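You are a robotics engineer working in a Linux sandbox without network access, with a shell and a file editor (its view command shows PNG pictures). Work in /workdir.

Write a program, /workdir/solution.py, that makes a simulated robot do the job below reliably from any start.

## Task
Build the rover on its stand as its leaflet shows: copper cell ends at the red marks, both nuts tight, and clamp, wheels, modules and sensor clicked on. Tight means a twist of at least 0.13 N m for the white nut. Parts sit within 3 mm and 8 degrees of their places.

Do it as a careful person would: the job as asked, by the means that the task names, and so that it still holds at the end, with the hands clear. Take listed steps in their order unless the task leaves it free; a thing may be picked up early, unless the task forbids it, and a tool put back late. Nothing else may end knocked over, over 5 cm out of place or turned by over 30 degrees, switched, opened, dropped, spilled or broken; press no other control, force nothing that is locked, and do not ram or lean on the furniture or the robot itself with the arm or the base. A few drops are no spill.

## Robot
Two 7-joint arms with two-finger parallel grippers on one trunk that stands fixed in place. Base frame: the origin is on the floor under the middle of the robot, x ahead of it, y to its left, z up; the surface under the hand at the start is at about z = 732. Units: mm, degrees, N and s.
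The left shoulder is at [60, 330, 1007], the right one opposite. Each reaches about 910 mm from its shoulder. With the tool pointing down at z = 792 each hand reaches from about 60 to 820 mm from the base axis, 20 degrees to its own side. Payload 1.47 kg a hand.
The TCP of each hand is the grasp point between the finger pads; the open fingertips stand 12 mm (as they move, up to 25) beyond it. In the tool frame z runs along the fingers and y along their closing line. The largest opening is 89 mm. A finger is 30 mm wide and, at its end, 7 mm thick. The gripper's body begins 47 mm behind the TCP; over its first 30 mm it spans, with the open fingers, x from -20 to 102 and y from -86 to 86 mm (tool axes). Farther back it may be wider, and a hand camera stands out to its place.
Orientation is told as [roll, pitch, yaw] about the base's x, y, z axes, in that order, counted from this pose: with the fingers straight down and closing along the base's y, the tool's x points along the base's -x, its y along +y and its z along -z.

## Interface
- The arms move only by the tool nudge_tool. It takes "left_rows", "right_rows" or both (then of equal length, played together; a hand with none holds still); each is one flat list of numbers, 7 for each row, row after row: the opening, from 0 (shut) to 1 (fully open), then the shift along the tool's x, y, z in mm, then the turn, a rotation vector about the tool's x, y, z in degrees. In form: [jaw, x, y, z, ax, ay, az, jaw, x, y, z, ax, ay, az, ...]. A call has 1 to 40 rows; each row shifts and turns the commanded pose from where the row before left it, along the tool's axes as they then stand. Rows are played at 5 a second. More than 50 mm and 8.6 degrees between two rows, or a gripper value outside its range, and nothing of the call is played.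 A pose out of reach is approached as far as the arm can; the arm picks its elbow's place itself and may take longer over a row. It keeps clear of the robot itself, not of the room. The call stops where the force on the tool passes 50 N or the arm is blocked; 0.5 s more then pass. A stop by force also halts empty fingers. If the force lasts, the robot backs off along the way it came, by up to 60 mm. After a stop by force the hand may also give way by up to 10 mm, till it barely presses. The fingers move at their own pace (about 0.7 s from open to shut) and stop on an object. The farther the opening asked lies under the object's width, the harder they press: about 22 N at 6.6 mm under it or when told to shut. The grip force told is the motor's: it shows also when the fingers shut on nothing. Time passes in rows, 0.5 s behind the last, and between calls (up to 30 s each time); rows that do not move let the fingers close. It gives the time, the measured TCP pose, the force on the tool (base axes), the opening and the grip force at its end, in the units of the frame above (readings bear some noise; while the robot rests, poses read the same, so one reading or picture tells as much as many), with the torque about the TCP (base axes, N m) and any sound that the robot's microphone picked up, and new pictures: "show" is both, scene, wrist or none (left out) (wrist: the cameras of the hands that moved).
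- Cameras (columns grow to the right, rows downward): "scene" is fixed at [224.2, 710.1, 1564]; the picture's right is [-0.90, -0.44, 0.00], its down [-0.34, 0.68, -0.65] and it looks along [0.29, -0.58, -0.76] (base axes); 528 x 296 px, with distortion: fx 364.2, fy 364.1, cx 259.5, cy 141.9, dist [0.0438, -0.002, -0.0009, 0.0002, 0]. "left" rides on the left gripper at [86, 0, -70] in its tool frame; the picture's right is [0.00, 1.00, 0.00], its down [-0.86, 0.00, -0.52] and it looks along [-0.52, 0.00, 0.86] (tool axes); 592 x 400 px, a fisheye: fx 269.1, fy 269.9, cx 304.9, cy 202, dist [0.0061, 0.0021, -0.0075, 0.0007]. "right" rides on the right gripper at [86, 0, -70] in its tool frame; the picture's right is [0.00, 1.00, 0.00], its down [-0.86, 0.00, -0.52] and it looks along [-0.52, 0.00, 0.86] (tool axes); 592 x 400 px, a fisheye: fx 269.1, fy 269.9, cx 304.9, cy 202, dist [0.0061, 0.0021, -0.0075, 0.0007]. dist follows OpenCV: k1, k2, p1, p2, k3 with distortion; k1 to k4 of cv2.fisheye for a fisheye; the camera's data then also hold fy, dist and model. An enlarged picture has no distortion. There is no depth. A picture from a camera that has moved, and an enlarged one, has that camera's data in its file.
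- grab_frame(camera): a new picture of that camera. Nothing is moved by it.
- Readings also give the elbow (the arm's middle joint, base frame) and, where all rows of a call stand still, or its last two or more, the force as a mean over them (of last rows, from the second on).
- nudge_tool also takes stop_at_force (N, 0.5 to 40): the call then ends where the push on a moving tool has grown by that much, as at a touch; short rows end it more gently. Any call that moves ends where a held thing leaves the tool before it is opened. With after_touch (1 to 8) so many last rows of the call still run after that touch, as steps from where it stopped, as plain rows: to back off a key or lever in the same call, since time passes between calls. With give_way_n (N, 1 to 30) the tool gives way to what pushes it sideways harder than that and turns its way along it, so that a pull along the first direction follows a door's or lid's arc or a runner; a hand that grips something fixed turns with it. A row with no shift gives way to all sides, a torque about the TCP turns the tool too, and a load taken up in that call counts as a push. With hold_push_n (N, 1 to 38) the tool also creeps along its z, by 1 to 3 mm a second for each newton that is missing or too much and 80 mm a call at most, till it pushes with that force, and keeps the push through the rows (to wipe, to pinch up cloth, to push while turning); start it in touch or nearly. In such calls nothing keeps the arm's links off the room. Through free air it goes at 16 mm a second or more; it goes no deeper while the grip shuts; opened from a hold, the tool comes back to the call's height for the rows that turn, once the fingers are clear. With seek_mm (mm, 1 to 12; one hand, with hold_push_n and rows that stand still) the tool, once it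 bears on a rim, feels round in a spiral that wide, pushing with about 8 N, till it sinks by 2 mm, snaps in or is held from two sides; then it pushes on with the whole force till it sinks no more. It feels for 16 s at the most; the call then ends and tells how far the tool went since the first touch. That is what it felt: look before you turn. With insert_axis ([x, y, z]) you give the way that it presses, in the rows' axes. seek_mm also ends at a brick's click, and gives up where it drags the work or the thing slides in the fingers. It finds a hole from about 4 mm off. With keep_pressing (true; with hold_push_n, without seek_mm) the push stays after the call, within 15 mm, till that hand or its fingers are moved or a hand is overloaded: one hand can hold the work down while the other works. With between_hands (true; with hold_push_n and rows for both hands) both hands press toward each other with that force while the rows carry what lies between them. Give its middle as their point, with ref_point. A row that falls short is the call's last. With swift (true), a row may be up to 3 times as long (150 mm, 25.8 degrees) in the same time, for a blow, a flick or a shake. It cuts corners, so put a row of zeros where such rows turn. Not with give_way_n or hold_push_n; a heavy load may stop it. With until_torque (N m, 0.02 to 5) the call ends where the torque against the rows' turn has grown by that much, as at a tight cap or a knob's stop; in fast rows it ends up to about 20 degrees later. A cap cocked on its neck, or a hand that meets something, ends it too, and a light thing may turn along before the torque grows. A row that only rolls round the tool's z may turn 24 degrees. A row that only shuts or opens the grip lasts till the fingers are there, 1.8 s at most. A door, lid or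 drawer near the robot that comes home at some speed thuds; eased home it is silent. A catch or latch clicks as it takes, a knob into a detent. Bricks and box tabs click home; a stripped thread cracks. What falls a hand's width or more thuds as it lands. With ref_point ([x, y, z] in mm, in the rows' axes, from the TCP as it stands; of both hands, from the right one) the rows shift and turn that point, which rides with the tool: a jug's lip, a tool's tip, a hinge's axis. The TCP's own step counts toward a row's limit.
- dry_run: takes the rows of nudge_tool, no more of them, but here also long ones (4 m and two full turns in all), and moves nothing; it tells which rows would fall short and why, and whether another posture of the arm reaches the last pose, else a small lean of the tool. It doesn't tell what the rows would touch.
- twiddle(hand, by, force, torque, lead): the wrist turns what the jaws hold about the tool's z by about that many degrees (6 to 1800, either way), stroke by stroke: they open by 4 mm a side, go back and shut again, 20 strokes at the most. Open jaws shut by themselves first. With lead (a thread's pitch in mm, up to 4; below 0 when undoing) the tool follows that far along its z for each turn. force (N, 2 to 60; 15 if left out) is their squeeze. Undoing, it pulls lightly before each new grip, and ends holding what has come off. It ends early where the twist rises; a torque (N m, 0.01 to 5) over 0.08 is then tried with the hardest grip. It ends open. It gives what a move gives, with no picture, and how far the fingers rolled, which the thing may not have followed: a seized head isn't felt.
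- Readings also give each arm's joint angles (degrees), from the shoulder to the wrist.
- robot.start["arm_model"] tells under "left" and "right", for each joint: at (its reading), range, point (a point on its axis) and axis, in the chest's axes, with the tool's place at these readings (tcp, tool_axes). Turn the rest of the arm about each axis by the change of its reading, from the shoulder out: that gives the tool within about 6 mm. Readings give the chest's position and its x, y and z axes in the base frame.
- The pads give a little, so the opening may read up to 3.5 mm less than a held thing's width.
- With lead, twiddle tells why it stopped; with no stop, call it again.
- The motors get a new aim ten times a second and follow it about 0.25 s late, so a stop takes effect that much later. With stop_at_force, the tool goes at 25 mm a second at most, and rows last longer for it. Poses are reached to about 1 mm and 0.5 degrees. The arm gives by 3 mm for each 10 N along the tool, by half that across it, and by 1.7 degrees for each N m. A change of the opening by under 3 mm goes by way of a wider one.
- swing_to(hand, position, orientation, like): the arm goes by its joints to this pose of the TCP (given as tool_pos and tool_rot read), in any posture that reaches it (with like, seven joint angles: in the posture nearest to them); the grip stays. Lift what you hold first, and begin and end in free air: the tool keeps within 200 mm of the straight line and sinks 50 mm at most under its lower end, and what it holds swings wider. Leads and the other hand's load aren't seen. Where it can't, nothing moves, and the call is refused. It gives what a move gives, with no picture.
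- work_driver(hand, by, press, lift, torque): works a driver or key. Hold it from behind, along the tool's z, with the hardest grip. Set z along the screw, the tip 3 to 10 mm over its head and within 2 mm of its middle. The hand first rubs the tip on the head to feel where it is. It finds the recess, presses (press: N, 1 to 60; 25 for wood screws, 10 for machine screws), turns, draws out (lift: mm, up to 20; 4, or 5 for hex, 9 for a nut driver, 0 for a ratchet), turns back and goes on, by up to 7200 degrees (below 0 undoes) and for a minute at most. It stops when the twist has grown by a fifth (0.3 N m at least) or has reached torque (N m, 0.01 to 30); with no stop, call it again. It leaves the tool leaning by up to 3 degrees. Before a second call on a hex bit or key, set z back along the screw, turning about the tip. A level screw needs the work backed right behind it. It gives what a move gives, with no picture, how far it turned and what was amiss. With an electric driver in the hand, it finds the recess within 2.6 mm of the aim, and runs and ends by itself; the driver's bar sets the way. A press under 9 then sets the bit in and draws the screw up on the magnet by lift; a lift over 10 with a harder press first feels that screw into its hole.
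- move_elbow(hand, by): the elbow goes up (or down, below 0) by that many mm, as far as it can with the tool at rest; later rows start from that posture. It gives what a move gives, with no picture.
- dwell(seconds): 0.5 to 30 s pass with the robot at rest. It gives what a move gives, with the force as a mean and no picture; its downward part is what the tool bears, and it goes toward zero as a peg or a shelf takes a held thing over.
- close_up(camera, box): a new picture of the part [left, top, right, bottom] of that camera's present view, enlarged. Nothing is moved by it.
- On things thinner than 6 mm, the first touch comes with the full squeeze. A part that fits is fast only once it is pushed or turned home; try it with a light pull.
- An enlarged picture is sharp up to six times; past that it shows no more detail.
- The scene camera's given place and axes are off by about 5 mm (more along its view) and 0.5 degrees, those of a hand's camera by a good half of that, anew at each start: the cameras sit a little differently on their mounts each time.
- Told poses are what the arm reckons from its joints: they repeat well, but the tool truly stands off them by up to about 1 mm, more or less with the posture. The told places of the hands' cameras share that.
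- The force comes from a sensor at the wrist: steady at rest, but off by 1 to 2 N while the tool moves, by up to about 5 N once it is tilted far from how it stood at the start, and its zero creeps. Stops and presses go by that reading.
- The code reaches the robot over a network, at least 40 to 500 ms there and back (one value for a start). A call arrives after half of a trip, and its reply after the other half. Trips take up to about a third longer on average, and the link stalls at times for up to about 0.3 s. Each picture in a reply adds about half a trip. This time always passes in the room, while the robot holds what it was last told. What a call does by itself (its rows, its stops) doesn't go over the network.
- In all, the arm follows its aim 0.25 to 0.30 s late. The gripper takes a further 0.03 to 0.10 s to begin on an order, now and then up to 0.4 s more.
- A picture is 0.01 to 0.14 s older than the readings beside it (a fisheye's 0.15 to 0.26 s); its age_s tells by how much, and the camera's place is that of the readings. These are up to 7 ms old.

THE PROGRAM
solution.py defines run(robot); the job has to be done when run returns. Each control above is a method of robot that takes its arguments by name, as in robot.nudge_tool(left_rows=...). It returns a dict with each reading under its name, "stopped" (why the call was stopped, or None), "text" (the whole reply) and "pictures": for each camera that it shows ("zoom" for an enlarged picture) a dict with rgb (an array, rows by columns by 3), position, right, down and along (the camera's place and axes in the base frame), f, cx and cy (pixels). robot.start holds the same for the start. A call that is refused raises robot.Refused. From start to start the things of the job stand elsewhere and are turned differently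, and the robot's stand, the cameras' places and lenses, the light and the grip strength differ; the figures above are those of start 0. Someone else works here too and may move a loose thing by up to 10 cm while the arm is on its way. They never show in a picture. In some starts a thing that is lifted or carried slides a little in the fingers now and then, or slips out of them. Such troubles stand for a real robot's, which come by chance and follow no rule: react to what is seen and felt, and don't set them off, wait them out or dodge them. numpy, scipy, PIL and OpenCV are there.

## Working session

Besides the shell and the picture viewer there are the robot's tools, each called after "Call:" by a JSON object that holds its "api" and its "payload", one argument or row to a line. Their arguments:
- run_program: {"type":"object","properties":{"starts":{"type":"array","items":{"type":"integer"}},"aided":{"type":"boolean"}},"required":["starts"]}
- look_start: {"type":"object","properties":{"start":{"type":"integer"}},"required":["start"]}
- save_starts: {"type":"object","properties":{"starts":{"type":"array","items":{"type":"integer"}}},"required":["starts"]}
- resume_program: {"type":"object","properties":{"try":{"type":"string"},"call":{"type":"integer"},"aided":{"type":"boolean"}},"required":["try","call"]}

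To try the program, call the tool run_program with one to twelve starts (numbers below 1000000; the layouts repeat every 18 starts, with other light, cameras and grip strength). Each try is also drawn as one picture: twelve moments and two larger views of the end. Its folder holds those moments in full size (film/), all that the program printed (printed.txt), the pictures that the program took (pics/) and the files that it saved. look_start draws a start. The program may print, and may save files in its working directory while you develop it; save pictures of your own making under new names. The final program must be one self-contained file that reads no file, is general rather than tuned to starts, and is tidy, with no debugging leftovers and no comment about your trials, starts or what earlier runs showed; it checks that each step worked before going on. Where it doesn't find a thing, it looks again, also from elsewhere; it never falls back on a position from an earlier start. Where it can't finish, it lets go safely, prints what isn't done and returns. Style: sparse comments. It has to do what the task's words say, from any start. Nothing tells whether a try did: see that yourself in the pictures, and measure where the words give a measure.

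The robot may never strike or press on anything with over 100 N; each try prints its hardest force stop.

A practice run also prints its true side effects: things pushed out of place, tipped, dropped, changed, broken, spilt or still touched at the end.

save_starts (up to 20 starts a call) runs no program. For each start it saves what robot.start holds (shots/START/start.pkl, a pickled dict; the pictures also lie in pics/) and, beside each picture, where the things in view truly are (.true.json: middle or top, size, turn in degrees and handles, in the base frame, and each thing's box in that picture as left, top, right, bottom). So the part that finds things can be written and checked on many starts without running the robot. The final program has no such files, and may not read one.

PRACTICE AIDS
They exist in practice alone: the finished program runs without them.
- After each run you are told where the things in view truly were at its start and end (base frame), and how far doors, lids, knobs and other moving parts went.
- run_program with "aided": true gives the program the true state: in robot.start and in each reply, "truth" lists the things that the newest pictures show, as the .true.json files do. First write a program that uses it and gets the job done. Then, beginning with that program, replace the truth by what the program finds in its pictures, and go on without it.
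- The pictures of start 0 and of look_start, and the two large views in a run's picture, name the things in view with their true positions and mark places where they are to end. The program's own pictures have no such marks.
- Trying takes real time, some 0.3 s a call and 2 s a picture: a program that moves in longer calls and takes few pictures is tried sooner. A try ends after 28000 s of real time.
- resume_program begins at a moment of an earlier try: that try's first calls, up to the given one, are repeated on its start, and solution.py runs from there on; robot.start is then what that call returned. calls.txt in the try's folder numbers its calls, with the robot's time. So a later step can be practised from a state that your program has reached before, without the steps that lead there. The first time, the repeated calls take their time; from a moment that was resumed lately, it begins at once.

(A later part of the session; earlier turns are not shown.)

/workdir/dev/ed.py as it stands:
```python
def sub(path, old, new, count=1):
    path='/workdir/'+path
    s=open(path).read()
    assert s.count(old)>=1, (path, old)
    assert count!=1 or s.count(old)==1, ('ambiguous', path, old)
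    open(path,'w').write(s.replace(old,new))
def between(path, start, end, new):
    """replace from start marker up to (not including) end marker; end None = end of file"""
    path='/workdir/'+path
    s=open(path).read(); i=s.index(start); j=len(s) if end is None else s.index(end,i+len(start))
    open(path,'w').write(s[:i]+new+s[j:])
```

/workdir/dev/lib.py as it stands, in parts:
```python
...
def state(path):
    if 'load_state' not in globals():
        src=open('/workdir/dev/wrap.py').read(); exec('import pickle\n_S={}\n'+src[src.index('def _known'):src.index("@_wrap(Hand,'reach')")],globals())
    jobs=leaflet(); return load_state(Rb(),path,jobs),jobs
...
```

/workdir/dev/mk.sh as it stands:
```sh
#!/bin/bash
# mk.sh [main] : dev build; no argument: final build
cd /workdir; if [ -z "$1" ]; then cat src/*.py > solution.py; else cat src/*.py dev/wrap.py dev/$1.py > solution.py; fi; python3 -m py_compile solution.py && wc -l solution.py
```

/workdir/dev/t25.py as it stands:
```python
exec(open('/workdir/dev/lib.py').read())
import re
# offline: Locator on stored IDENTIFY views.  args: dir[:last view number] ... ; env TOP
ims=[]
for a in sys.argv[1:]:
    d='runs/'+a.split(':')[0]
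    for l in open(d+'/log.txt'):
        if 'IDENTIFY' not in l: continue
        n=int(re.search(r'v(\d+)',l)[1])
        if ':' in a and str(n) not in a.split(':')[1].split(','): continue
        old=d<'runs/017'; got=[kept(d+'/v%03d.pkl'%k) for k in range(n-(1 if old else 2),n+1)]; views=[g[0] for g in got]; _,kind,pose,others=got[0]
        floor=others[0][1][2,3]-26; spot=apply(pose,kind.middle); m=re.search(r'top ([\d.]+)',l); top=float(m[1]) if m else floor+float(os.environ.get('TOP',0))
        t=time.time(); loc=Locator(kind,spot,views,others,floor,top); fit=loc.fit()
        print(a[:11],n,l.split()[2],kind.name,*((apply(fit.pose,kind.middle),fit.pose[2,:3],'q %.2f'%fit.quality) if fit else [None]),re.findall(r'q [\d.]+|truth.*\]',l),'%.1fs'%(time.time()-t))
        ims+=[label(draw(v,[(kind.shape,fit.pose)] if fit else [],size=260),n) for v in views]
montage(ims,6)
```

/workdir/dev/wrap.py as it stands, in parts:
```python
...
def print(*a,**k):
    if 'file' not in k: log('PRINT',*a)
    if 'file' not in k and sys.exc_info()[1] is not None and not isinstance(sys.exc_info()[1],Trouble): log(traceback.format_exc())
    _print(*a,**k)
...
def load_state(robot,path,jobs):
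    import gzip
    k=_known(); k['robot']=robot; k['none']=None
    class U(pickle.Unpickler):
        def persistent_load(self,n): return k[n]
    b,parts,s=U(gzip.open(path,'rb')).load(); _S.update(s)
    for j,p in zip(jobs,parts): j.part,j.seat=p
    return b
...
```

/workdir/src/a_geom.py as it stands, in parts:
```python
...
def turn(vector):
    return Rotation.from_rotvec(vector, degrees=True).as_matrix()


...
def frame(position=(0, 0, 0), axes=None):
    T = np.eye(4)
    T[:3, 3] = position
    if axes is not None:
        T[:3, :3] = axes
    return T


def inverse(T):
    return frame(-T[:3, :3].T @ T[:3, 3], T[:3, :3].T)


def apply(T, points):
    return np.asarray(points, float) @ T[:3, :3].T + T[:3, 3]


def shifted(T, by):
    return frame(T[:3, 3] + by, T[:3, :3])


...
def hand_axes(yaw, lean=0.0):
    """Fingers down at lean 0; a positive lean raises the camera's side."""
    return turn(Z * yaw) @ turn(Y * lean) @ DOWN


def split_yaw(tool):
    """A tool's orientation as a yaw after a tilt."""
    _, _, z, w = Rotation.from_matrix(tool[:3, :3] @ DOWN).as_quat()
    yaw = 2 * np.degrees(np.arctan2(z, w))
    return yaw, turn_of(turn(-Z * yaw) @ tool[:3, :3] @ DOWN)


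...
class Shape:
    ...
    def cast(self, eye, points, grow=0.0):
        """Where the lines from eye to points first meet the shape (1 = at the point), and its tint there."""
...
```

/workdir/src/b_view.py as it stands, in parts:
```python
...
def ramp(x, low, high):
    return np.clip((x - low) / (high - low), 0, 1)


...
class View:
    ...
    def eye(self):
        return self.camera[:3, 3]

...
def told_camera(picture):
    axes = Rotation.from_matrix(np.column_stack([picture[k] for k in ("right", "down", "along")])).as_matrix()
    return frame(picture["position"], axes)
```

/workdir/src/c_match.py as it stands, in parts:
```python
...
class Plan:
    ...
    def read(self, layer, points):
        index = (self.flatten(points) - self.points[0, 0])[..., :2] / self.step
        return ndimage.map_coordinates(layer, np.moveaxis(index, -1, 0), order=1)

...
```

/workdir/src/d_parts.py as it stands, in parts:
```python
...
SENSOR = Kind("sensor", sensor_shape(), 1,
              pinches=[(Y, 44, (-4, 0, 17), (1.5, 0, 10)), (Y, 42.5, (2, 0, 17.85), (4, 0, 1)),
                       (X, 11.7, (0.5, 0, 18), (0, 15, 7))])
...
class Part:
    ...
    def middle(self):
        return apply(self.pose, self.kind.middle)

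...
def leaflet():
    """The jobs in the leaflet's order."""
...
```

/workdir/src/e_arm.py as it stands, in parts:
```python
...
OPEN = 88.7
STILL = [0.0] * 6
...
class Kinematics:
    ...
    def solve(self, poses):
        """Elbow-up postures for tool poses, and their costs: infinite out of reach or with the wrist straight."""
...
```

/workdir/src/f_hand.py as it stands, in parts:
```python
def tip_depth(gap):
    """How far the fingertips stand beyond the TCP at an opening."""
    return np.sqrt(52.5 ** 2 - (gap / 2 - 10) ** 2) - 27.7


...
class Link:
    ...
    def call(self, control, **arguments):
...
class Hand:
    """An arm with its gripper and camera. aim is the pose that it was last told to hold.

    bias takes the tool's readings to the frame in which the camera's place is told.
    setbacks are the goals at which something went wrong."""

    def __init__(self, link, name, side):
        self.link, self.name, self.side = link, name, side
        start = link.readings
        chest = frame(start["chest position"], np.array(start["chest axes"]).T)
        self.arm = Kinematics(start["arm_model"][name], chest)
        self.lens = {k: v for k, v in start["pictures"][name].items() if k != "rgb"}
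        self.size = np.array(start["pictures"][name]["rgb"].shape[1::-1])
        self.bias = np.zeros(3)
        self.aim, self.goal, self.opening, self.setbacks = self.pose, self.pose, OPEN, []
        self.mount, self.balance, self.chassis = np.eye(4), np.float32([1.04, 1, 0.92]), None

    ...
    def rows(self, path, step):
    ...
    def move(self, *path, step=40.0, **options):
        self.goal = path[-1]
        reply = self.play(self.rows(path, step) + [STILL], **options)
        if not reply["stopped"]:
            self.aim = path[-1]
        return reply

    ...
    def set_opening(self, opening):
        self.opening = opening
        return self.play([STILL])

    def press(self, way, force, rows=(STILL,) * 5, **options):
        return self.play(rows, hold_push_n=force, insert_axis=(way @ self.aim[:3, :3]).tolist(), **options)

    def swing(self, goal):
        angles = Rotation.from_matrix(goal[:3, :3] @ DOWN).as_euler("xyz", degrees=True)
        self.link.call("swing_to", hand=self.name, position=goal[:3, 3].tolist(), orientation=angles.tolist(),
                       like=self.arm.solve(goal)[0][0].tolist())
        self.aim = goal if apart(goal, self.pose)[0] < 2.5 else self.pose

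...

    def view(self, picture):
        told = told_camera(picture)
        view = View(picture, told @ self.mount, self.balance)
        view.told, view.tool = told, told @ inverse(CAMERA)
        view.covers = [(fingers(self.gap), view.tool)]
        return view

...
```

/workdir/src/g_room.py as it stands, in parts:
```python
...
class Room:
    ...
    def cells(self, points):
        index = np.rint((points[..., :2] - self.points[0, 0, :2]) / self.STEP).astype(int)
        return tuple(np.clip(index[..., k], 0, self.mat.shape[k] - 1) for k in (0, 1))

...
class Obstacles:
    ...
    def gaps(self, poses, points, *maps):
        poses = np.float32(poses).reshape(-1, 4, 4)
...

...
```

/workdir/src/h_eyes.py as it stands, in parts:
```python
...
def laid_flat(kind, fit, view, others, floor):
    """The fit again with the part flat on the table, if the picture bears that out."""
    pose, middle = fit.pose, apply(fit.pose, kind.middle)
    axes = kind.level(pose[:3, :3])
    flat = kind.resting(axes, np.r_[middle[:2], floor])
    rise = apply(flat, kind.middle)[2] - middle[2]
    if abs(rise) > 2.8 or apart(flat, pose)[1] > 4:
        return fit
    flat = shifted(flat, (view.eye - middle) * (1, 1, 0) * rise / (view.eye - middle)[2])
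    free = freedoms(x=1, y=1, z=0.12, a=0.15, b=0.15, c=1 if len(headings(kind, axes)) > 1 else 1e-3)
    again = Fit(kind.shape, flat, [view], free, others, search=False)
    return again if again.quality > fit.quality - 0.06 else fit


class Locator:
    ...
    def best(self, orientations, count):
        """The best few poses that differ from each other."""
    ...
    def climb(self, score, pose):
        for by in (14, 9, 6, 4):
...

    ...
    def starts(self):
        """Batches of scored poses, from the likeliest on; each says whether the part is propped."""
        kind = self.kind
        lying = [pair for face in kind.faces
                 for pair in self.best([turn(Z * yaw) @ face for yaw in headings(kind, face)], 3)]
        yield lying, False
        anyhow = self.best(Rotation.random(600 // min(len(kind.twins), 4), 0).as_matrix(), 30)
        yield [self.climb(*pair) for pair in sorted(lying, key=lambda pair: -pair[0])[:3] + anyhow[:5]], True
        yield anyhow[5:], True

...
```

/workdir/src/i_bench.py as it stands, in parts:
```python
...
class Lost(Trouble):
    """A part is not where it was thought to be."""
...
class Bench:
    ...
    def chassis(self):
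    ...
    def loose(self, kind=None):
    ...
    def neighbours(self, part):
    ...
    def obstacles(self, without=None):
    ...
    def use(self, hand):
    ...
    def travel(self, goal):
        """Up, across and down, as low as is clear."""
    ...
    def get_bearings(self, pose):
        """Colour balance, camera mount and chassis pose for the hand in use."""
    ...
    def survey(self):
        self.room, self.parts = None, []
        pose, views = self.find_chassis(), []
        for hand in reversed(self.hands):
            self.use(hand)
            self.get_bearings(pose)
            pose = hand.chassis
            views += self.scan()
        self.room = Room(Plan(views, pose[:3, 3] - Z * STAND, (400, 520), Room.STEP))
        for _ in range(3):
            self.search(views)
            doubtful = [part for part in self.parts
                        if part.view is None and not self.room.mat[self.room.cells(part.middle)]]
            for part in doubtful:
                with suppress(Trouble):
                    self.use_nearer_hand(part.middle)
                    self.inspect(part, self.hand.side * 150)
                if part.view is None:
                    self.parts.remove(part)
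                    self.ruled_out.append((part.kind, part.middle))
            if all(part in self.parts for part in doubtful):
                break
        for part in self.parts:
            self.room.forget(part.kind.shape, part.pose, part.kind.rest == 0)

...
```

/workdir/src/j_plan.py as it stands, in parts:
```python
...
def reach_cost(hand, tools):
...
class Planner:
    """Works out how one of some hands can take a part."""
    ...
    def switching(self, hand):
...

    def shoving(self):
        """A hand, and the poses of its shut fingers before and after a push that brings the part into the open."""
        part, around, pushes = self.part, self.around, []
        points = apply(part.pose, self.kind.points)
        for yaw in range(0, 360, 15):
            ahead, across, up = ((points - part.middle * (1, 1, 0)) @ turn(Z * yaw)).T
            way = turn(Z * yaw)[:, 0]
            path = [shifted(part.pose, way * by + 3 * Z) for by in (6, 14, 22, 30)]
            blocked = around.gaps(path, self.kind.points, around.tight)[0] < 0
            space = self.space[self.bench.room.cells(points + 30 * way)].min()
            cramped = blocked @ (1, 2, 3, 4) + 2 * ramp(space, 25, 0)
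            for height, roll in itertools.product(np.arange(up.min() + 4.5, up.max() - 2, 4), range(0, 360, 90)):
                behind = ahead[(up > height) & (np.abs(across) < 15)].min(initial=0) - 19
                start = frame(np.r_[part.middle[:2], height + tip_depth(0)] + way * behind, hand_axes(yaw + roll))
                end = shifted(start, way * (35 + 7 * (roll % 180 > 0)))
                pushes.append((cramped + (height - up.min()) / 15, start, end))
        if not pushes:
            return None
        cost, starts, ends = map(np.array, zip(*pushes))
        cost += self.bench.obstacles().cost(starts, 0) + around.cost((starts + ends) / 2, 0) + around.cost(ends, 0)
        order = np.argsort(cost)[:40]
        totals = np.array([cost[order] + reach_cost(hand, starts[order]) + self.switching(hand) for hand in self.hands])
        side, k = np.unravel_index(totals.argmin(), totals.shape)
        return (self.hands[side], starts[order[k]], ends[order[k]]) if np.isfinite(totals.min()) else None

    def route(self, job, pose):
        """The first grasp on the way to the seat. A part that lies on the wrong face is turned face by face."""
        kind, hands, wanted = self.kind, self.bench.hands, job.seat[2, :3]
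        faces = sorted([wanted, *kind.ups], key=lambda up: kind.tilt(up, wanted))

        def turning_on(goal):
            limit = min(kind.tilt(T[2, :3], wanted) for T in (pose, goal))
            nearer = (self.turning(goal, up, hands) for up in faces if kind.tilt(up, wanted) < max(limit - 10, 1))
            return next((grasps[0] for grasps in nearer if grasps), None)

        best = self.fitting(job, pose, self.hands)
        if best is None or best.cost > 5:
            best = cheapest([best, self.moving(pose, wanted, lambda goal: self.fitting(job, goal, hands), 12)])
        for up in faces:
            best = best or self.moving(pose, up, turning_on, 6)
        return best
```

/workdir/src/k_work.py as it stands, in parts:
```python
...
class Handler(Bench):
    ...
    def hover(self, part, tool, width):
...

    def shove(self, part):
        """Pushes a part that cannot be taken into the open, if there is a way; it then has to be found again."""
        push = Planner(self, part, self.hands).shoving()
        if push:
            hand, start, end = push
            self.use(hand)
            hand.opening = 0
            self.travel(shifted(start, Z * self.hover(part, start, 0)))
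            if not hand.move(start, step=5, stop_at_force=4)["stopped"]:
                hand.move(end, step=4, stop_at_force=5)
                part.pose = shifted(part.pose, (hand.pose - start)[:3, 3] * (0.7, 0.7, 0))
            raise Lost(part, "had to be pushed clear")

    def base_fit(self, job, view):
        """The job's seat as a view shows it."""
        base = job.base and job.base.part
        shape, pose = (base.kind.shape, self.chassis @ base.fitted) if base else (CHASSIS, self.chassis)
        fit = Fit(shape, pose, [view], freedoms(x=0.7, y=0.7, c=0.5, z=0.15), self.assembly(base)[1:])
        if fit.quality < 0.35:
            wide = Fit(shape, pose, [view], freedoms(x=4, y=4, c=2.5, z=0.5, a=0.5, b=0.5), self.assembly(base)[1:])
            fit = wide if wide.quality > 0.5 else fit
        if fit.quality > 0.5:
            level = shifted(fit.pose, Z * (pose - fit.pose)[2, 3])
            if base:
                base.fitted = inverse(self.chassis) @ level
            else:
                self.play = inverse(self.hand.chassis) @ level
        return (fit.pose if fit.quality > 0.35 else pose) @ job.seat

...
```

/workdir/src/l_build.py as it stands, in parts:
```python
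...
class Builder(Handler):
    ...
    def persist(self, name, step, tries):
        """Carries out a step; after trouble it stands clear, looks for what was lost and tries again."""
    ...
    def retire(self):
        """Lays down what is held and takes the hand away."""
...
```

```bash
cd /workdir; cat > /tmp/e.py <<'E'
exec(open('/workdir/dev/ed.py').read())
sub('src/f_hand.py','''    bias takes the tool's readings to the frame in which the camera's place is told.
    setbacks are''','''    offset and bias take the told places of camera and tool to the frame that both arms share.
    setbacks are''')
sub('src/f_hand.py','self.bias = np.zeros(3)','self.offset, self.bias = np.zeros((2, 3))')
sub('src/f_hand.py','''        self.link.call("swing_to", hand=self.name, position=goal[:3, 3].tolist(), orientation=angles.tolist(),
                       like=self.arm.solve(goal)[0][0].tolist())''','''        self.link.call("swing_to", hand=self.name, position=(goal[:3, 3] - self.bias).tolist(),
                       orientation=angles.tolist(), like=self.arm.solve(goal)[0][0].tolist())''')
sub('src/f_hand.py','''    def view(self, picture):
        told = told_camera(picture)
''','''    def agree_with(self, other):
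        """Shifts this arm's reckoning so that it has the chassis where the other arm has it."""
        by = (other.chassis - self.chassis)[:3, 3]
        self.offset, self.bias = self.offset + by, self.bias + by
        self.chassis, self.aim = shifted(self.chassis, by), shifted(self.aim, by)

    def view(self, picture):
        told = shifted(told_camera(picture), self.offset)
''')
sub('src/i_bench.py','''            self.get_bearings(pose)
            pose = hand.chassis
''','''            self.get_bearings(pose)
            hand.agree_with(self.hands[1])
            pose = hand.chassis
''')
sub('src/h_eyes.py','if abs(rise) > 2.8 or apart','if not -2.8 < rise < 6 or apart')
sub('src/h_eyes.py','''        yield [self.climb(*pair) for pair in sorted(lying, key=lambda pair: -pair[0])[:3] + anyhow[:5]], True
''','''        seeds = sorted(lying, key=lambda pair: -pair[0])[:3] + anyhow[:5]
        rolls = [turn(axis * by) for axis in np.eye(3) for by in range(18, 360, 18)]
        seeds += self.best([pose[:3, :3] @ roll for _, pose in seeds for roll in rolls], 4)
        yield [self.climb(*pair) for pair in seeds], True
''')
between('src/j_plan.py','    def shoving(self):','    def route(','''    def pushes(self, yaw):
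        """Ways for the shut fingers to move the part toward a heading: from behind, or by bearing on its top.

        Each is a cost, the poses before and after, and whether it drags."""
        part, way, around = self.part, turn(Z * yaw)[:, 0], self.around
        points = apply(part.pose, self.kind.points)
        ahead, across, up = ((points - part.middle * (1, 1, 0)) @ turn(Z * yaw)).T
        path = [shifted(part.pose, way * by + 3 * Z) for by in (6, 14, 22, 30)]
        blocked = around.gaps(path, self.kind.points, around.tight)[0] < 0
        cramped = blocked @ (1, 2, 3, 4) + 2 * ramp(self.space[around.room.cells(points + 30 * way)].min(), 25, 0)
        for roll in range(0, 360, 90):
            long, wide = (6, 15) if roll % 180 else (15, 6)
            places = [(ahead[(up > height) & (np.abs(across) < 15)].min(initial=0) - 19, height, False)
                      for height in np.arange(up.min() + 4.5, up.max() - 2, 4)]
            for out in (0, 7, 14, 21):
                under = (np.abs(ahead - out) < long - 2) & (np.abs(across) < wide)
                places += [(out, up[under].max(), True)] if under.any() else []
            for out, height, drags in places:
                start = frame(np.r_[part.middle[:2], height + tip_depth(0)] + way * out, hand_axes(yaw + roll))
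                handicap = 3 + out / 10 if drags else (height - up.min()) / 15
                yield cramped + handicap, start, shifted(start, way * (46 - 0.7 * long)), drags

    def shoving(self):
        """The hand and the push that best bring the part into the open."""
        cost, starts, ends, drags = map(np.array, zip(*(push for yaw in range(0, 360, 15) for push in self.pushes(yaw))))
        cost += np.where(drags, self.around.cost(starts, 0), self.bench.obstacles().cost(starts, 0))
        cost += self.around.cost((starts + ends) / 2, 0) + self.around.cost(ends, 0)
        order = np.argsort(cost)[:40]
        totals = np.array([cost[order] + reach_cost(hand, ends[order]) + self.switching(hand) for hand in self.hands])
        side, k = np.unravel_index(totals.argmin(), totals.shape)
        k = order[k]
        return (self.hands[side], starts[k], ends[k], drags[k]) if np.isfinite(totals.min()) else None

''')
between('src/k_work.py','    def shove(self, part):','    def base_fit(','''    def shove(self, part):
        """Pushes a part that cannot be taken into the open, if there is a way; it then has to be found again."""
        push = Planner(self, part, self.hands).shoving()
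        if push:
            hand, start, end, drags = push
            self.use(hand)
            hand.opening = 0
            self.travel(shifted(start, Z * self.hover(part, start, 0)))
            touched = hand.move(shifted(start, 5 * Z), start, step=5, stop_at_force=4)["stopped"]
            if drags:
                hand.press(-Z, 4, [STILL] * 5 + hand.rows([shifted(hand.aim, (end - start)[:3, 3])], 2.5))
            elif not touched:
                hand.move(end, step=4, stop_at_force=5)
            part.pose = shifted(part.pose, (hand.pose - start)[:3, 3] * (0.7, 0.7, 0))
            raise Lost(part, "had to be pushed clear")

''')
E
python3 /tmp/e.py; cat > dev/t34.py <<'E'
exec(open('/workdir/dev/lib.py').read())
b,jobs=state('runs/022_start86/state_457.gz'); job=jobs[-1]
part=b.loose(SENSOR)[0]; b.hand=b.hands[1]; P=np.load('/tmp/p86.npy')
for dy in (0,3,8,-5):
    part.pose=shifted(P,Y*dy+2*Z); t=time.time(); r=Planner(b,part,b.hands).shoving()
    print(dy,part.middle,r and (r[0].name,r[1][:3,3],r[2][:3,3],split_yaw(r[1])[0],r[3]),time.time()-t)
E
python3 dev/t34.py; python3 dev/t25.py 022_start85:87,95,115,151,164 022_start86:125,129 021_start72:86,98 2>&1 | cut -c1-170
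```

```text
0 [ 578.4  -184.4   740.09] ('right', array([ 578.4 , -198.4 ,  769.74]), array([ 578.4 , -233.9 ,  769.74]), np.float64(90.0), np.True_) 0.2811436653137207
3 [ 578.4  -181.4   740.09] ('right', array([ 578.4 , -195.4 ,  769.74]), array([ 578.4 , -230.9 ,  769.74]), np.float64(270.0), np.True_) 0.256028413772583
8 [ 578.4  -176.4   740.09] ('right', array([ 578.4 , -197.4 ,  767.85]), array([ 578.4 , -232.9 ,  767.85]), np.float64(90.0), np.True_) 0.2624638080596924
-5 [ 578.4  -189.4   740.09] ('right', array([ 578.4 , -196.4 ,  769.77]), array([ 578.4 , -231.9 ,  769.77]), np.float64(90.0), np.True_) 0.24657726287841797
022_start85 87 False deck [583.13  41.4  761.47] [-0.    0.95  0.32] q 0.58 ['q 0.00'] 30.2s
022_start85 95 False deck [583.08  41.33 761.1 ] [-0.    0.95  0.32] q 0.59 ['q 0.00'] 32.1s
022_start85 115 True deck [582.99  40.77 760.85] [-0.    0.95  0.31] q 0.65 ['q 0.62'] 28.8s
022_start85 151 True deck [582.82  41.3  761.38] [-0.    0.95  0.31] q 0.56 ['q 0.52'] 31.4s
022_start85 164 False deck [582.99  41.39 761.83] [-0.    0.95  0.3 ] q 0.52 ['q 0.00'] 32.1s
022_start86 125 True sensor [ 578.4  -184.4   738.09] [ 1.   -0.01  0.01] q 0.69 ['q 0.69'] 41.8s
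022_start86 129 True sensor [ 577.67 -181.32  738.07] [ 1.   -0.01 -0.  ] q 0.63 ['q 0.63'] 39.9s
021_start72 86 True deck [568.02  71.53 760.49] [-0.   -0.89  0.46] q 0.60 ['q 0.60'] 32.2s
021_start72 98 True deck [562.37 301.8  738.49] [0. 0. 1.] q 0.73 ['q 0.73'] 32.9s
```

```bash
cd /workdir; cat dev/main2.py; cat > dev/main5.py <<'E'
VERBOSE=False
# practice only: goes on from a saved state, with the job's part lost
STATE,JOB,HAND,NEAR='/workdir/runs/022_start86/state_457.gz','sensor',1,(580,-180,740)
def main(robot):
    jobs=leaflet(); b=load_state(robot,STATE,jobs); b.link.readings=dict(robot.start)
    for h in b.hands: h.offset=np.zeros(3); h.aim=h.pose; h.opening=h.gap
    if abs(b.hands[0].chassis[2,3]-b.hands[1].chassis[2,3])>1e-6: b.hands[1].agree_with(b.hands[0])
    b.hand=b.hands[HAND]; job=[j for j in jobs if j.name==JOB][0]
    p=b.loose(job.kind)[0]; b.parts.remove(p); p.pose=frame(np.array(NEAR)-p.kind.middle); b.lost.append(p)
    try: b.persist(job.name,partial(b.fit_part,job),6); print('done')
    except Trouble as t: print('GAVE UP',t)
    b.retire(); print('t',_S['t'],'calls',_S['calls'],'cpu %.0f'%time.process_time())
E
dev/mk.sh main5
```

```text
VERBOSE=False
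def main(robot):
    b=Builder(robot); pose=b.find_chassis(); rng=np.random.default_rng(0); h=b.hand; b.get_bearings(pose); C=h.chassis; out=[]
    def shot(tag):
        v=h.look(box_points(CHASSIS,C,2)); f=Fit(CHASSIS,C,[v],freedoms(x=1,y=1,c=0.3,z=0.01))
        out.append((tag,h.aim.copy(),h.pose,v.tool,C@inverse(f.pose)@v.tool,h.reading('joint angles')))
        log(tag,'aim',h.aim[:3,3]-top[:3,3],'pos-aim',(h.pose-h.aim)[:3,3],'cam-aim',(v.tool-h.aim)[:3,3],'img-aim',(out[-1][4]-h.aim)[:2,3])
    for yaw in (-170,-80,0):
        top=frame(C[:3,3]+(0,0,85),hand_axes(yaw)); b.travel(top); shot('arrive')
        for k in range(8 if yaw==-170 else 2):
            h.move(shifted(h.aim,np.r_[rng.uniform(-1,1,2),0])); shot('small')
        if yaw==-170:
            b.link.call('dwell',seconds=2); shot('dwell')
        for k in range(4 if yaw==-170 else 2):
            g=shifted(top,np.r_[rng.uniform(-1,1,2),0]); h.move(shifted(g,8*Z),shifted(g,8*Z),g,step=3); shot('bob')
        for k in range(2): h.move(shifted(h.aim,-4*Z),step=1.3); shot('down')
2512 solution.py
```

Call:
{"api": "resume_program", "payload": {
  "try": "022_start86",
  "call": 500
}}

```text
start 86: the program ran to its end; ended at 2035 s after 139 calls; force stops 0; side effects: none; picture: runs/023_start86/film.png
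truly, at the start (base frame, mm): gear motor middle [468.0, 20.0, 749.0], turned -68.0 degrees; gear motor middle [659.0, 214.0, 749.0], turned 12.0 degrees; battery holder middle [689.0, 129.0, 739.0], turned -13.0 degrees; dry cell middle [471.0, -77.0, 744.0], turned -90.0 degrees; dry cell middle [471.0, -117.0, 744.0], turned -90.0 degrees; dry cell middle [415.0, -190.0, 739.0], turned -108.0 degrees; dry cell middle [496.0, -276.0, 739.0], turned -124.0 degrees; deck board middle [741.0, -149.0, 743.0], turned -93.0 degrees; motor clamp middle [533.0, 15.0, 736.0], turned 9.0 degrees; rover wheel middle [481.0, 147.0, 740.0], turned -10.0 degrees; rover wheel middle [569.0, 159.0, 740.0], turned 91.0 degrees; white nut middle [465.0, -326.0, 739.0], turned 128.0 degrees; white nut middle [511.0, -334.0, 738.0], turned -42.0 degrees; driver module middle [580.0, -237.0, 742.0], turned 142.0 degrees; controller module middle [730.0, -305.0, 739.0], turned -48.0 degrees; range sensor middle [579.0, -182.0, 746.0], turned -93.0 degrees
truly, at the end (base frame, mm): gear motor middle [641.0, 1.0, 769.0], turned -89.0 degrees; gear motor middle [560.0, 1.0, 769.0], turned -90.0 degrees; battery holder middle [601.0, -75.0, 765.0], turned 91.0 degrees; dry cell middle [601.0, -48.0, 769.0], turned -89.0 degrees; dry cell middle [601.0, -65.0, 769.0], turned 91.0 degrees; dry cell middle [601.0, -101.0, 769.0], turned 91.0 degrees; dry cell middle [601.0, -84.0, 769.0], turned -90.0 degrees; deck board middle [601.0, -86.0, 787.0], turned -89.0 degrees; motor clamp middle [600.0, 1.0, 785.0], turned 91.0 degrees; rover wheel middle [545.0, 21.0, 769.0], turned -90.0 degrees; rover wheel middle [656.0, 22.0, 769.0], turned 91.0 degrees; white nut middle [601.0, -23.0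, 792.0], turned 112.0 degrees; white nut middle [602.0, -126.0, 792.0], turned 151.0 degrees; driver module middle [601.0, -56.0, 797.0], turned -90.0 degrees; controller module middle [602.0, -90.0, 793.0], turned -89.0 degrees; range sensor middle [602.0, -154.0, 800.0], turned -90.0 degrees
sensor: the sensor had to be pushed clear
sensor: the sensor had to be pushed clear
sensor: the sensor had to be pushed clear
sensor: the sensor had to be pushed clear
sensor: the sensor had to be pushed clear
done
t 2035.2 calls 596 cpu 214
```

```bash
cd /workdir; grep -v "confirm\|picked\|FIND\|PRINT\|^stopped" runs/023_start86/log.txt | sed 's/  */ /g' | cut -c1-190
```

```text
1305.9 ===== sensor #457 cpu 2 rss 110
1483.2 IDENTIFY True sensor [ 574.6 -177.74 740.26] up [ 1. -0.01 -0. ] top 761.7 q 0.67 28s truth None v117
1483.2 SHOVE sensor [ 574.6 -177.74 740.26] up [ 1. -0.01 -0. ]
1522.9 #467 nudge stop_=4 [ 579.3 -199.9 766.4] F [-1.4 1.2 1.1] gap 0.0 | 
1527.8 #468 nudge hold_=4 [ 588.5 -232.7 756.5] F [-3.7 3.9 4.6] gap 0.0 | 
1558.2 IDENTIFY True sensor [ 574.69 -178.75 740.13] up [ 1. -0.01 -0. ] top 761.7 q 0.66 32s truth None v121
1558.2 SHOVE sensor [ 574.69 -178.75 740.13] up [ 1. -0.01 -0. ]
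1594.9 #481 nudge stop_=4 [ 578.6 -200.6 766.6] F [-1.2 0.8 -0.4] gap 0.0 | 
1599.8 #482 nudge hold_=4 [ 588.5 -233.3 756.4] F [-3. 2.8 4.3] gap 0.0 | 
1629.8 IDENTIFY True sensor [ 574.98 -179.98 740.21] up [ 1. -0.01 -0.01] top 761.7 q 0.66 32s truth None v125
1629.8 SHOVE sensor [ 574.98 -179.98 740.21] up [ 1. -0.01 -0.01]
1666.1 #495 nudge stop_=4 [ 573.9 -195.7 768.7] F [-1. 0.8 0. ] gap 0.0 | 
1671.0 #496 nudge hold_=4 [ 574.3 -232.3 757.4] F [-0.8 0.8 0. ] gap 0.0 | 
1700.1 IDENTIFY True sensor [ 575.61 -181.19 740.26] up [ 1. -0.01 -0. ] top 761.7 q 0.68 33s truth None v129
1700.1 SHOVE sensor [ 575.61 -181.19 740.26] up [ 1. -0.01 -0. ]
1740.7 #508 nudge stop_=4 [ 574.8 -195.9 768.2] F [-1. 0.9 -0.1] gap 0.0 | 
1745.6 #509 nudge hold_=4 [ 574.8 -232.1 758.1] F [-1. 0.9 0. ] gap 0.0 | 
1774.1 IDENTIFY True sensor [ 575.13 -183.36 740.18] up [ 1. -0.01 -0. ] top 761.7 q 0.66 32s truth None v133
1774.1 SHOVE sensor [ 575.13 -183.36 740.18] up [ 1. -0.01 -0. ]
1814.8 #521 nudge stop_=4 [ 571.2 -197.8 769.9] F [-1.3 0.8 -0.4] gap 0.0 | 
1819.7 #522 nudge hold_=4 [ 561.8 -232.3 757.8] F [-1. 0.7 -0.4] gap 0.0 | 
1847.8 IDENTIFY True sensor [ 578.94 -186.83 740.24] up [ 1. -0. 0.] top 761.7 q 0.67 32s truth None v137
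1883.5 inspect sensor [ 578.91 -187.19 739.49] up [ 1. -0. -0.] moved [0.8 0.4] [0.79, 0.79] v138
1883.5 PICK #534 sensor right cost 12.6 w 42 open 56 lean 15 ('to', 15, array([ 601., -216., 739.]))
1893.2 #538 nudge stop_=5 [ 580.4 -187.6 761.3] F [-0.9 0.6 -0.2] gap 55.5 | 
1903.6 held [ 1.42 -0.13 -0.17 -0.14 -2.23 0.11] [0.79, 0.8] v140
1907.9 #544 nudge stop_=3 [ 601.3 -234.2 761.8] F [-1. 0.3 2.1] gap 40.7 | 
1924.2 IDENTIFY True sensor [ 600.87 -230.2 740.25] up [ 1. -0.01 0. ] top 733.7 q 0.62 6s truth None v143
1941.1 inspect sensor [ 601.5 -229.73 739.44] up [1. 0. 0.] moved [1.1 0.4] [0.73, 0.72] v144
1941.1 PICK #555 sensor right cost 10.9 w 42 open 56 lean -30 ('to', 60, array([461., 70., 734.]))
1949.7 #559 nudge stop_=5 [ 602.1 -234.8 762.4] F [-0.5 0.7 -0.3] gap 55.5 | 
1961.3 held [-0.11 -0.37 0.34 -0.53 0.42 0.38] [0.87, 0.87] v146
1965.7 #565 nudge stop_=3 [440.2 81.1 757.1] F [-1. -0.2 -0.3] gap 40.7 | 
1983.0 IDENTIFY True sensor [463.26 67.8 748.09] up [-0. -0. 1.] top 733.7 q 0.67 2s truth None v149
1993.8 inspect sensor [463.31 67.96 747.72] up [-0. -0. 1.] moved [0.4 0.2] [0.66, 0.68] v150
1993.8 PICK #575 sensor right cost 0.0 w 44 open 57 lean 0 
2002.3 #579 nudge stop_=5 [464.5 64.5 765.5] F [-0.9 0.6 -0.2] gap 57.0 | 
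2011.3 held [-0.13 0.13 -0. 0.38 0.19 -0.17] [0.71, 0.67] v152
2011.3 base [-0.95 0.15 -0.09 -0. -0. 0.2 ] play [-0.45 -0.47 0.41] [0.81] v153
2016.2 lined [ 0.32 -0.31 0.06 -0.19 -0. 0.29] 3 goal [ 602.42 -151.77 830.82]
2018.9 #587 nudge stop_=5 [ 602.4 -153.7 819.9] F [-0.3 0.8 0.7] gap 44.0 | heard: snap
2020.8 #588 nudge hold_=8 [ 602.6 -153.6 819.8] F [-3.6 -0.9 8.7] gap 44.0 | 
2020.8 PUSHED [ 0.12 0.2 -0.15 -0.1 -0.01 -0.29]
2035.2 #596 swing hand=right [ 379.2 -422.4 1048.3] F [-0.9 0.5 -0.2] gap 88.8 | 
```

```bash
cd /workdir; cat > /tmp/e.py <<'E'
exec(open('/workdir/dev/ed.py').read())
between('src/j_plan.py','    def pushes(self, yaw):','    def route(','''    def pushes(self, yaw):
        """Ways to move the part toward a heading: before the shut fingers, or drawn along in a rough pinch.

        Each is a cost, an opening, and the tool's poses before and after."""
        part, axes = self.part, turn(Z * yaw)
        points, stroke = apply(part.pose, self.kind.points), 35 * axes[:, 0]
        ahead, across, up = ((points - part.middle * (1, 1, 0)) @ axes).T
        ends = np.array([points, points + stroke]) + 3 * Z
        run = min(1, *(shape.cast(*apply(inverse(pose), ends))[0].min() for shape, pose in self.bench.neighbours(part)))
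        cramped = 10 * (1 - run) + 4 * ramp(self.space[self.bench.room.cells(points + run * stroke)].mean(), 35, 0)
        for height, roll in itertools.product(np.arange(up.min() + 3, up.max() - 2, 4), range(0, 360, 90)):
            behind = ahead[(up > height) & (np.abs(across) < 15)].min(initial=0)
            places = [(behind - (12 if roll % 180 else 19), 0, 0, 1)]
            for out in np.linspace(0, ahead.max() + 9, 6) if roll % 180 == 0 else ():
                between = across[(up > height) & (np.abs(ahead - out) < 17)]
                if (up[np.abs(ahead - out) < 12] > height + 2).any() and 5 < np.ptp(between) < OPEN - 10:
                    opening = min(5 * np.ceil(np.ptp(between) / 5) + 10, OPEN)
                    places.append((out, (between.min() + between.max()) / 2, opening, out / 30))
            for out, aside, opening, handicap in places:
                spot = np.r_[part.middle[:2], 0] + axes @ (out, aside, height + tip_depth(max(opening - 12, 0)))
                start = frame(spot, hand_axes(yaw + roll))
                yield cramped + handicap + (height - up.min()) / 15, opening, start, shifted(start, stroke)

    def shoving(self):
        """The hand, opening and poses that best bring the part into the open."""
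        pushes = [push for yaw in range(0, 360, 15) for push in self.pushes(yaw)]
        if not pushes:
            return None
        (cost, openings, starts, ends), everything = map(np.array, zip(*pushes)), self.bench.obstacles()
        for opening in set(openings):
            at = openings == opening
            cost[at] += everything.cost(starts[at], opening) + self.around.cost(ends[at], opening)
            cost[at] += self.around.cost((starts[at] + ends[at]) / 2, opening)
        order = np.argsort(cost)[:40]
        totals = np.array([cost[order] + reach_cost(hand, ends[order]) + self.switching(hand) for hand in self.hands])
        side, k = np.unravel_index(totals.argmin(), totals.shape)
        return (self.hands[side], *pushes[order[k]][1:]) if np.isfinite(totals.min()) else None

''')
between('src/k_work.py','    def shove(self, part):','    def base_fit(','''    def shove(self, part):
        """Moves a part that cannot be taken into the open, if there is a way; it then has to be found again."""
        push = Planner(self, part, self.hands).shoving()
        if push:
            hand, opening, start, end = push
            self.use(hand)
            hand.opening = opening
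            self.travel(shifted(start, Z * self.hover(part, start, opening)))
            if not hand.move(start, step=5, stop_at_force=4)["stopped"]:
                hand.set_opening(0)
                hand.move(end, step=4, stop_at_force=6)
                hand.set_opening(opening)
                part.pose = shifted(part.pose, (hand.pose - start)[:3, 3] * (0.8, 0.8, 0))
            raise Lost(part, "had to be moved clear")

''')
E
python3 /tmp/e.py; cat > dev/t34.py <<'E'
exec(open('/workdir/dev/lib.py').read())
b,jobs=state('runs/022_start86/state_457.gz'); job=jobs[-1]
part=b.loose(SENSOR)[0]; b.hand=b.hands[1]; P=np.load('/tmp/p86.npy')
for dy in (0,3,8,14,20,-5):
    part.pose=shifted(P,Y*dy+2*Z); t=time.time(); r=Planner(b,part,b.hands).shoving()
    print(dy,part.middle,r and (r[0].name,r[1],r[2][:3,3],r[3][:3,3],split_yaw(r[2])[0]),time.time()-t)
E
python3 dev/t34.py; cat dev/drops.py | head -60
```

```text
0 [ 578.4  -184.4   740.09] ('right', np.float64(55.0), array([ 574.8 , -189.26,  764.58]), array([ 565.74, -223.07,  764.58]), np.float64(75.0)) 0.2937479019165039
3 [ 578.4  -181.4   740.09] ('right', np.float64(50.0), array([ 581.48, -205.7 ,  761.08]), array([ 590.54, -239.51,  761.08]), np.float64(104.99999999999997)) 0.27696847915649414
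8 [ 578.4  -176.4   740.09] ('right', np.float64(50.0), array([ 577.2 , -197.77,  765.08]), array([ 577.2 , -232.77,  765.08]), np.float64(90.0)) 0.2682533264160156
14 [ 578.4  -170.4   740.09] ('right', np.float64(55.0), array([ 570.91, -180.35,  764.58]), array([ 553.41, -210.67,  764.58]), np.float64(60.00000000000002)) 0.27515268325805664
20 [ 578.4  -164.4   740.09] ('right', np.float64(45.0), array([ 560.46, -182.61,  765.45]), array([ 542.96, -212.92,  765.45]), np.float64(239.99999999999997)) 0.26429033279418945
-5 [ 578.4  -189.4   740.09] ('right', np.float64(55.0), array([ 576.26, -188.82,  764.58]), array([ 567.2 , -222.63,  764.58]), np.float64(255.00000000000003)) 0.2727479934692383
VERBOSE=False
# practice only: lets go of parts in mid-carry so that the recovery is exercised
_D={'todo':set(),'rng':None}
@_wrap(Handler,'carry')
def _(old,self,goal):
    rng=_D['rng']
    if _S['job'] not in _D['todo'] or (self.held.kind in (MOTOR,WHEEL) and rng.random()<0.5): return old(self,goal)
    _D['todo'].discard(_S['job']); hand=self.hand; reach=hand.reach
    def broken(*path,step):
        k=max(1,int(len(path)*rng.uniform(0.25,1.0))); lean=rng.uniform(-30,65)*(rng.random()<0.7)
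        reach(*path[:k],step=step)
        if lean:
            up=shifted(hand.aim,Z*(20 if lean>0 else 35)); T=up@frame(axes=turn(Y*lean))
            if abs(T[2,2])>0.4 and np.isfinite(hand.effort([T])[0]) and np.isfinite(self.obstacles(self.held).cost([T],60)[0]): hand.move(up,T)
        keep=hand.opening; hand.opening=min(OPEN,self.width+14); log('DROP',self.held.kind.name,hand.aim[:3,3],'lean',round(lean))
        hand.move(shifted(hand.aim,unit((goal-hand.aim)[:3,3]*(1,1,0))*40+Z*6),step=10); hand.play([STILL]*2); hand.move(shifted(hand.aim,Z*30)); hand.set_opening(keep)
    hand.reach=broken
    try: old(self,goal)
    finally: del hand.reach
def main(robot):
    seed=int(abs(robot.start['left_tool_pos'][0]*10+robot.start['right_tool_pos'][1]*70+robot.start['pictures']['left']['rgb'].mean()*1000)); _D['rng']=rng=np.random.default_rng(seed)
    b,jobs=Builder(robot),leaflet(); chosen=PICK(jobs,rng); _D['todo']=set(DROPS(chosen,rng)); log('drops',_D['todo'])
    b.persist('survey',b.survey,4)
    for job in chosen:
        if job.base and job.base.part is None: continue
        try: b.persist(job.name,partial(b.fit_part,job),TRIES)
        except (Trouble,ValueError) as t:
            print('GAVE UP',job.name,t)
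            with suppress(Trouble): b.stand_clear()
            b.lost=[]
    b.retire(); print('t',_S['t'],'calls',_S['calls'],'cpu %.0f'%time.process_time())
TRIES=5
```

```bash
cd /workdir; ls; wc -l src/*.py; cat dev/mk.sh; ls runs | tail -20
```

```text
__pycache__
dev
old
pics
runs
shots
solution.py
src
start0
   235 src/a_geom.py
   106 src/b_view.py
   100 src/c_edge.py
    86 src/c_match.py
   237 src/d_parts.py
    60 src/e_arm.py
   201 src/f_hand.py
    86 src/g_room.py
   259 src/h_eyes.py
   304 src/i_bench.py
   255 src/j_plan.py
   254 src/k_work.py
   166 src/l_build.py
  2349 total
#!/bin/bash
# mk.sh [main] : dev build; no argument: final build
cd /workdir; if [ -z "$1" ]; then cat src/*.py > solution.py; else cat src/*.py dev/wrap.py dev/$1.py > solution.py; fi; python3 -m py_compile solution.py && wc -l solution.py
021_start71
021_start72
021_start73
021_start74
021_start75
021_start76
021_start77
022_start78
022_start79
022_start80
022_start81
022_start82
022_start83
022_start84
022_start85
022_start86
022_start87
022_start88
022_start89
023_start86
```

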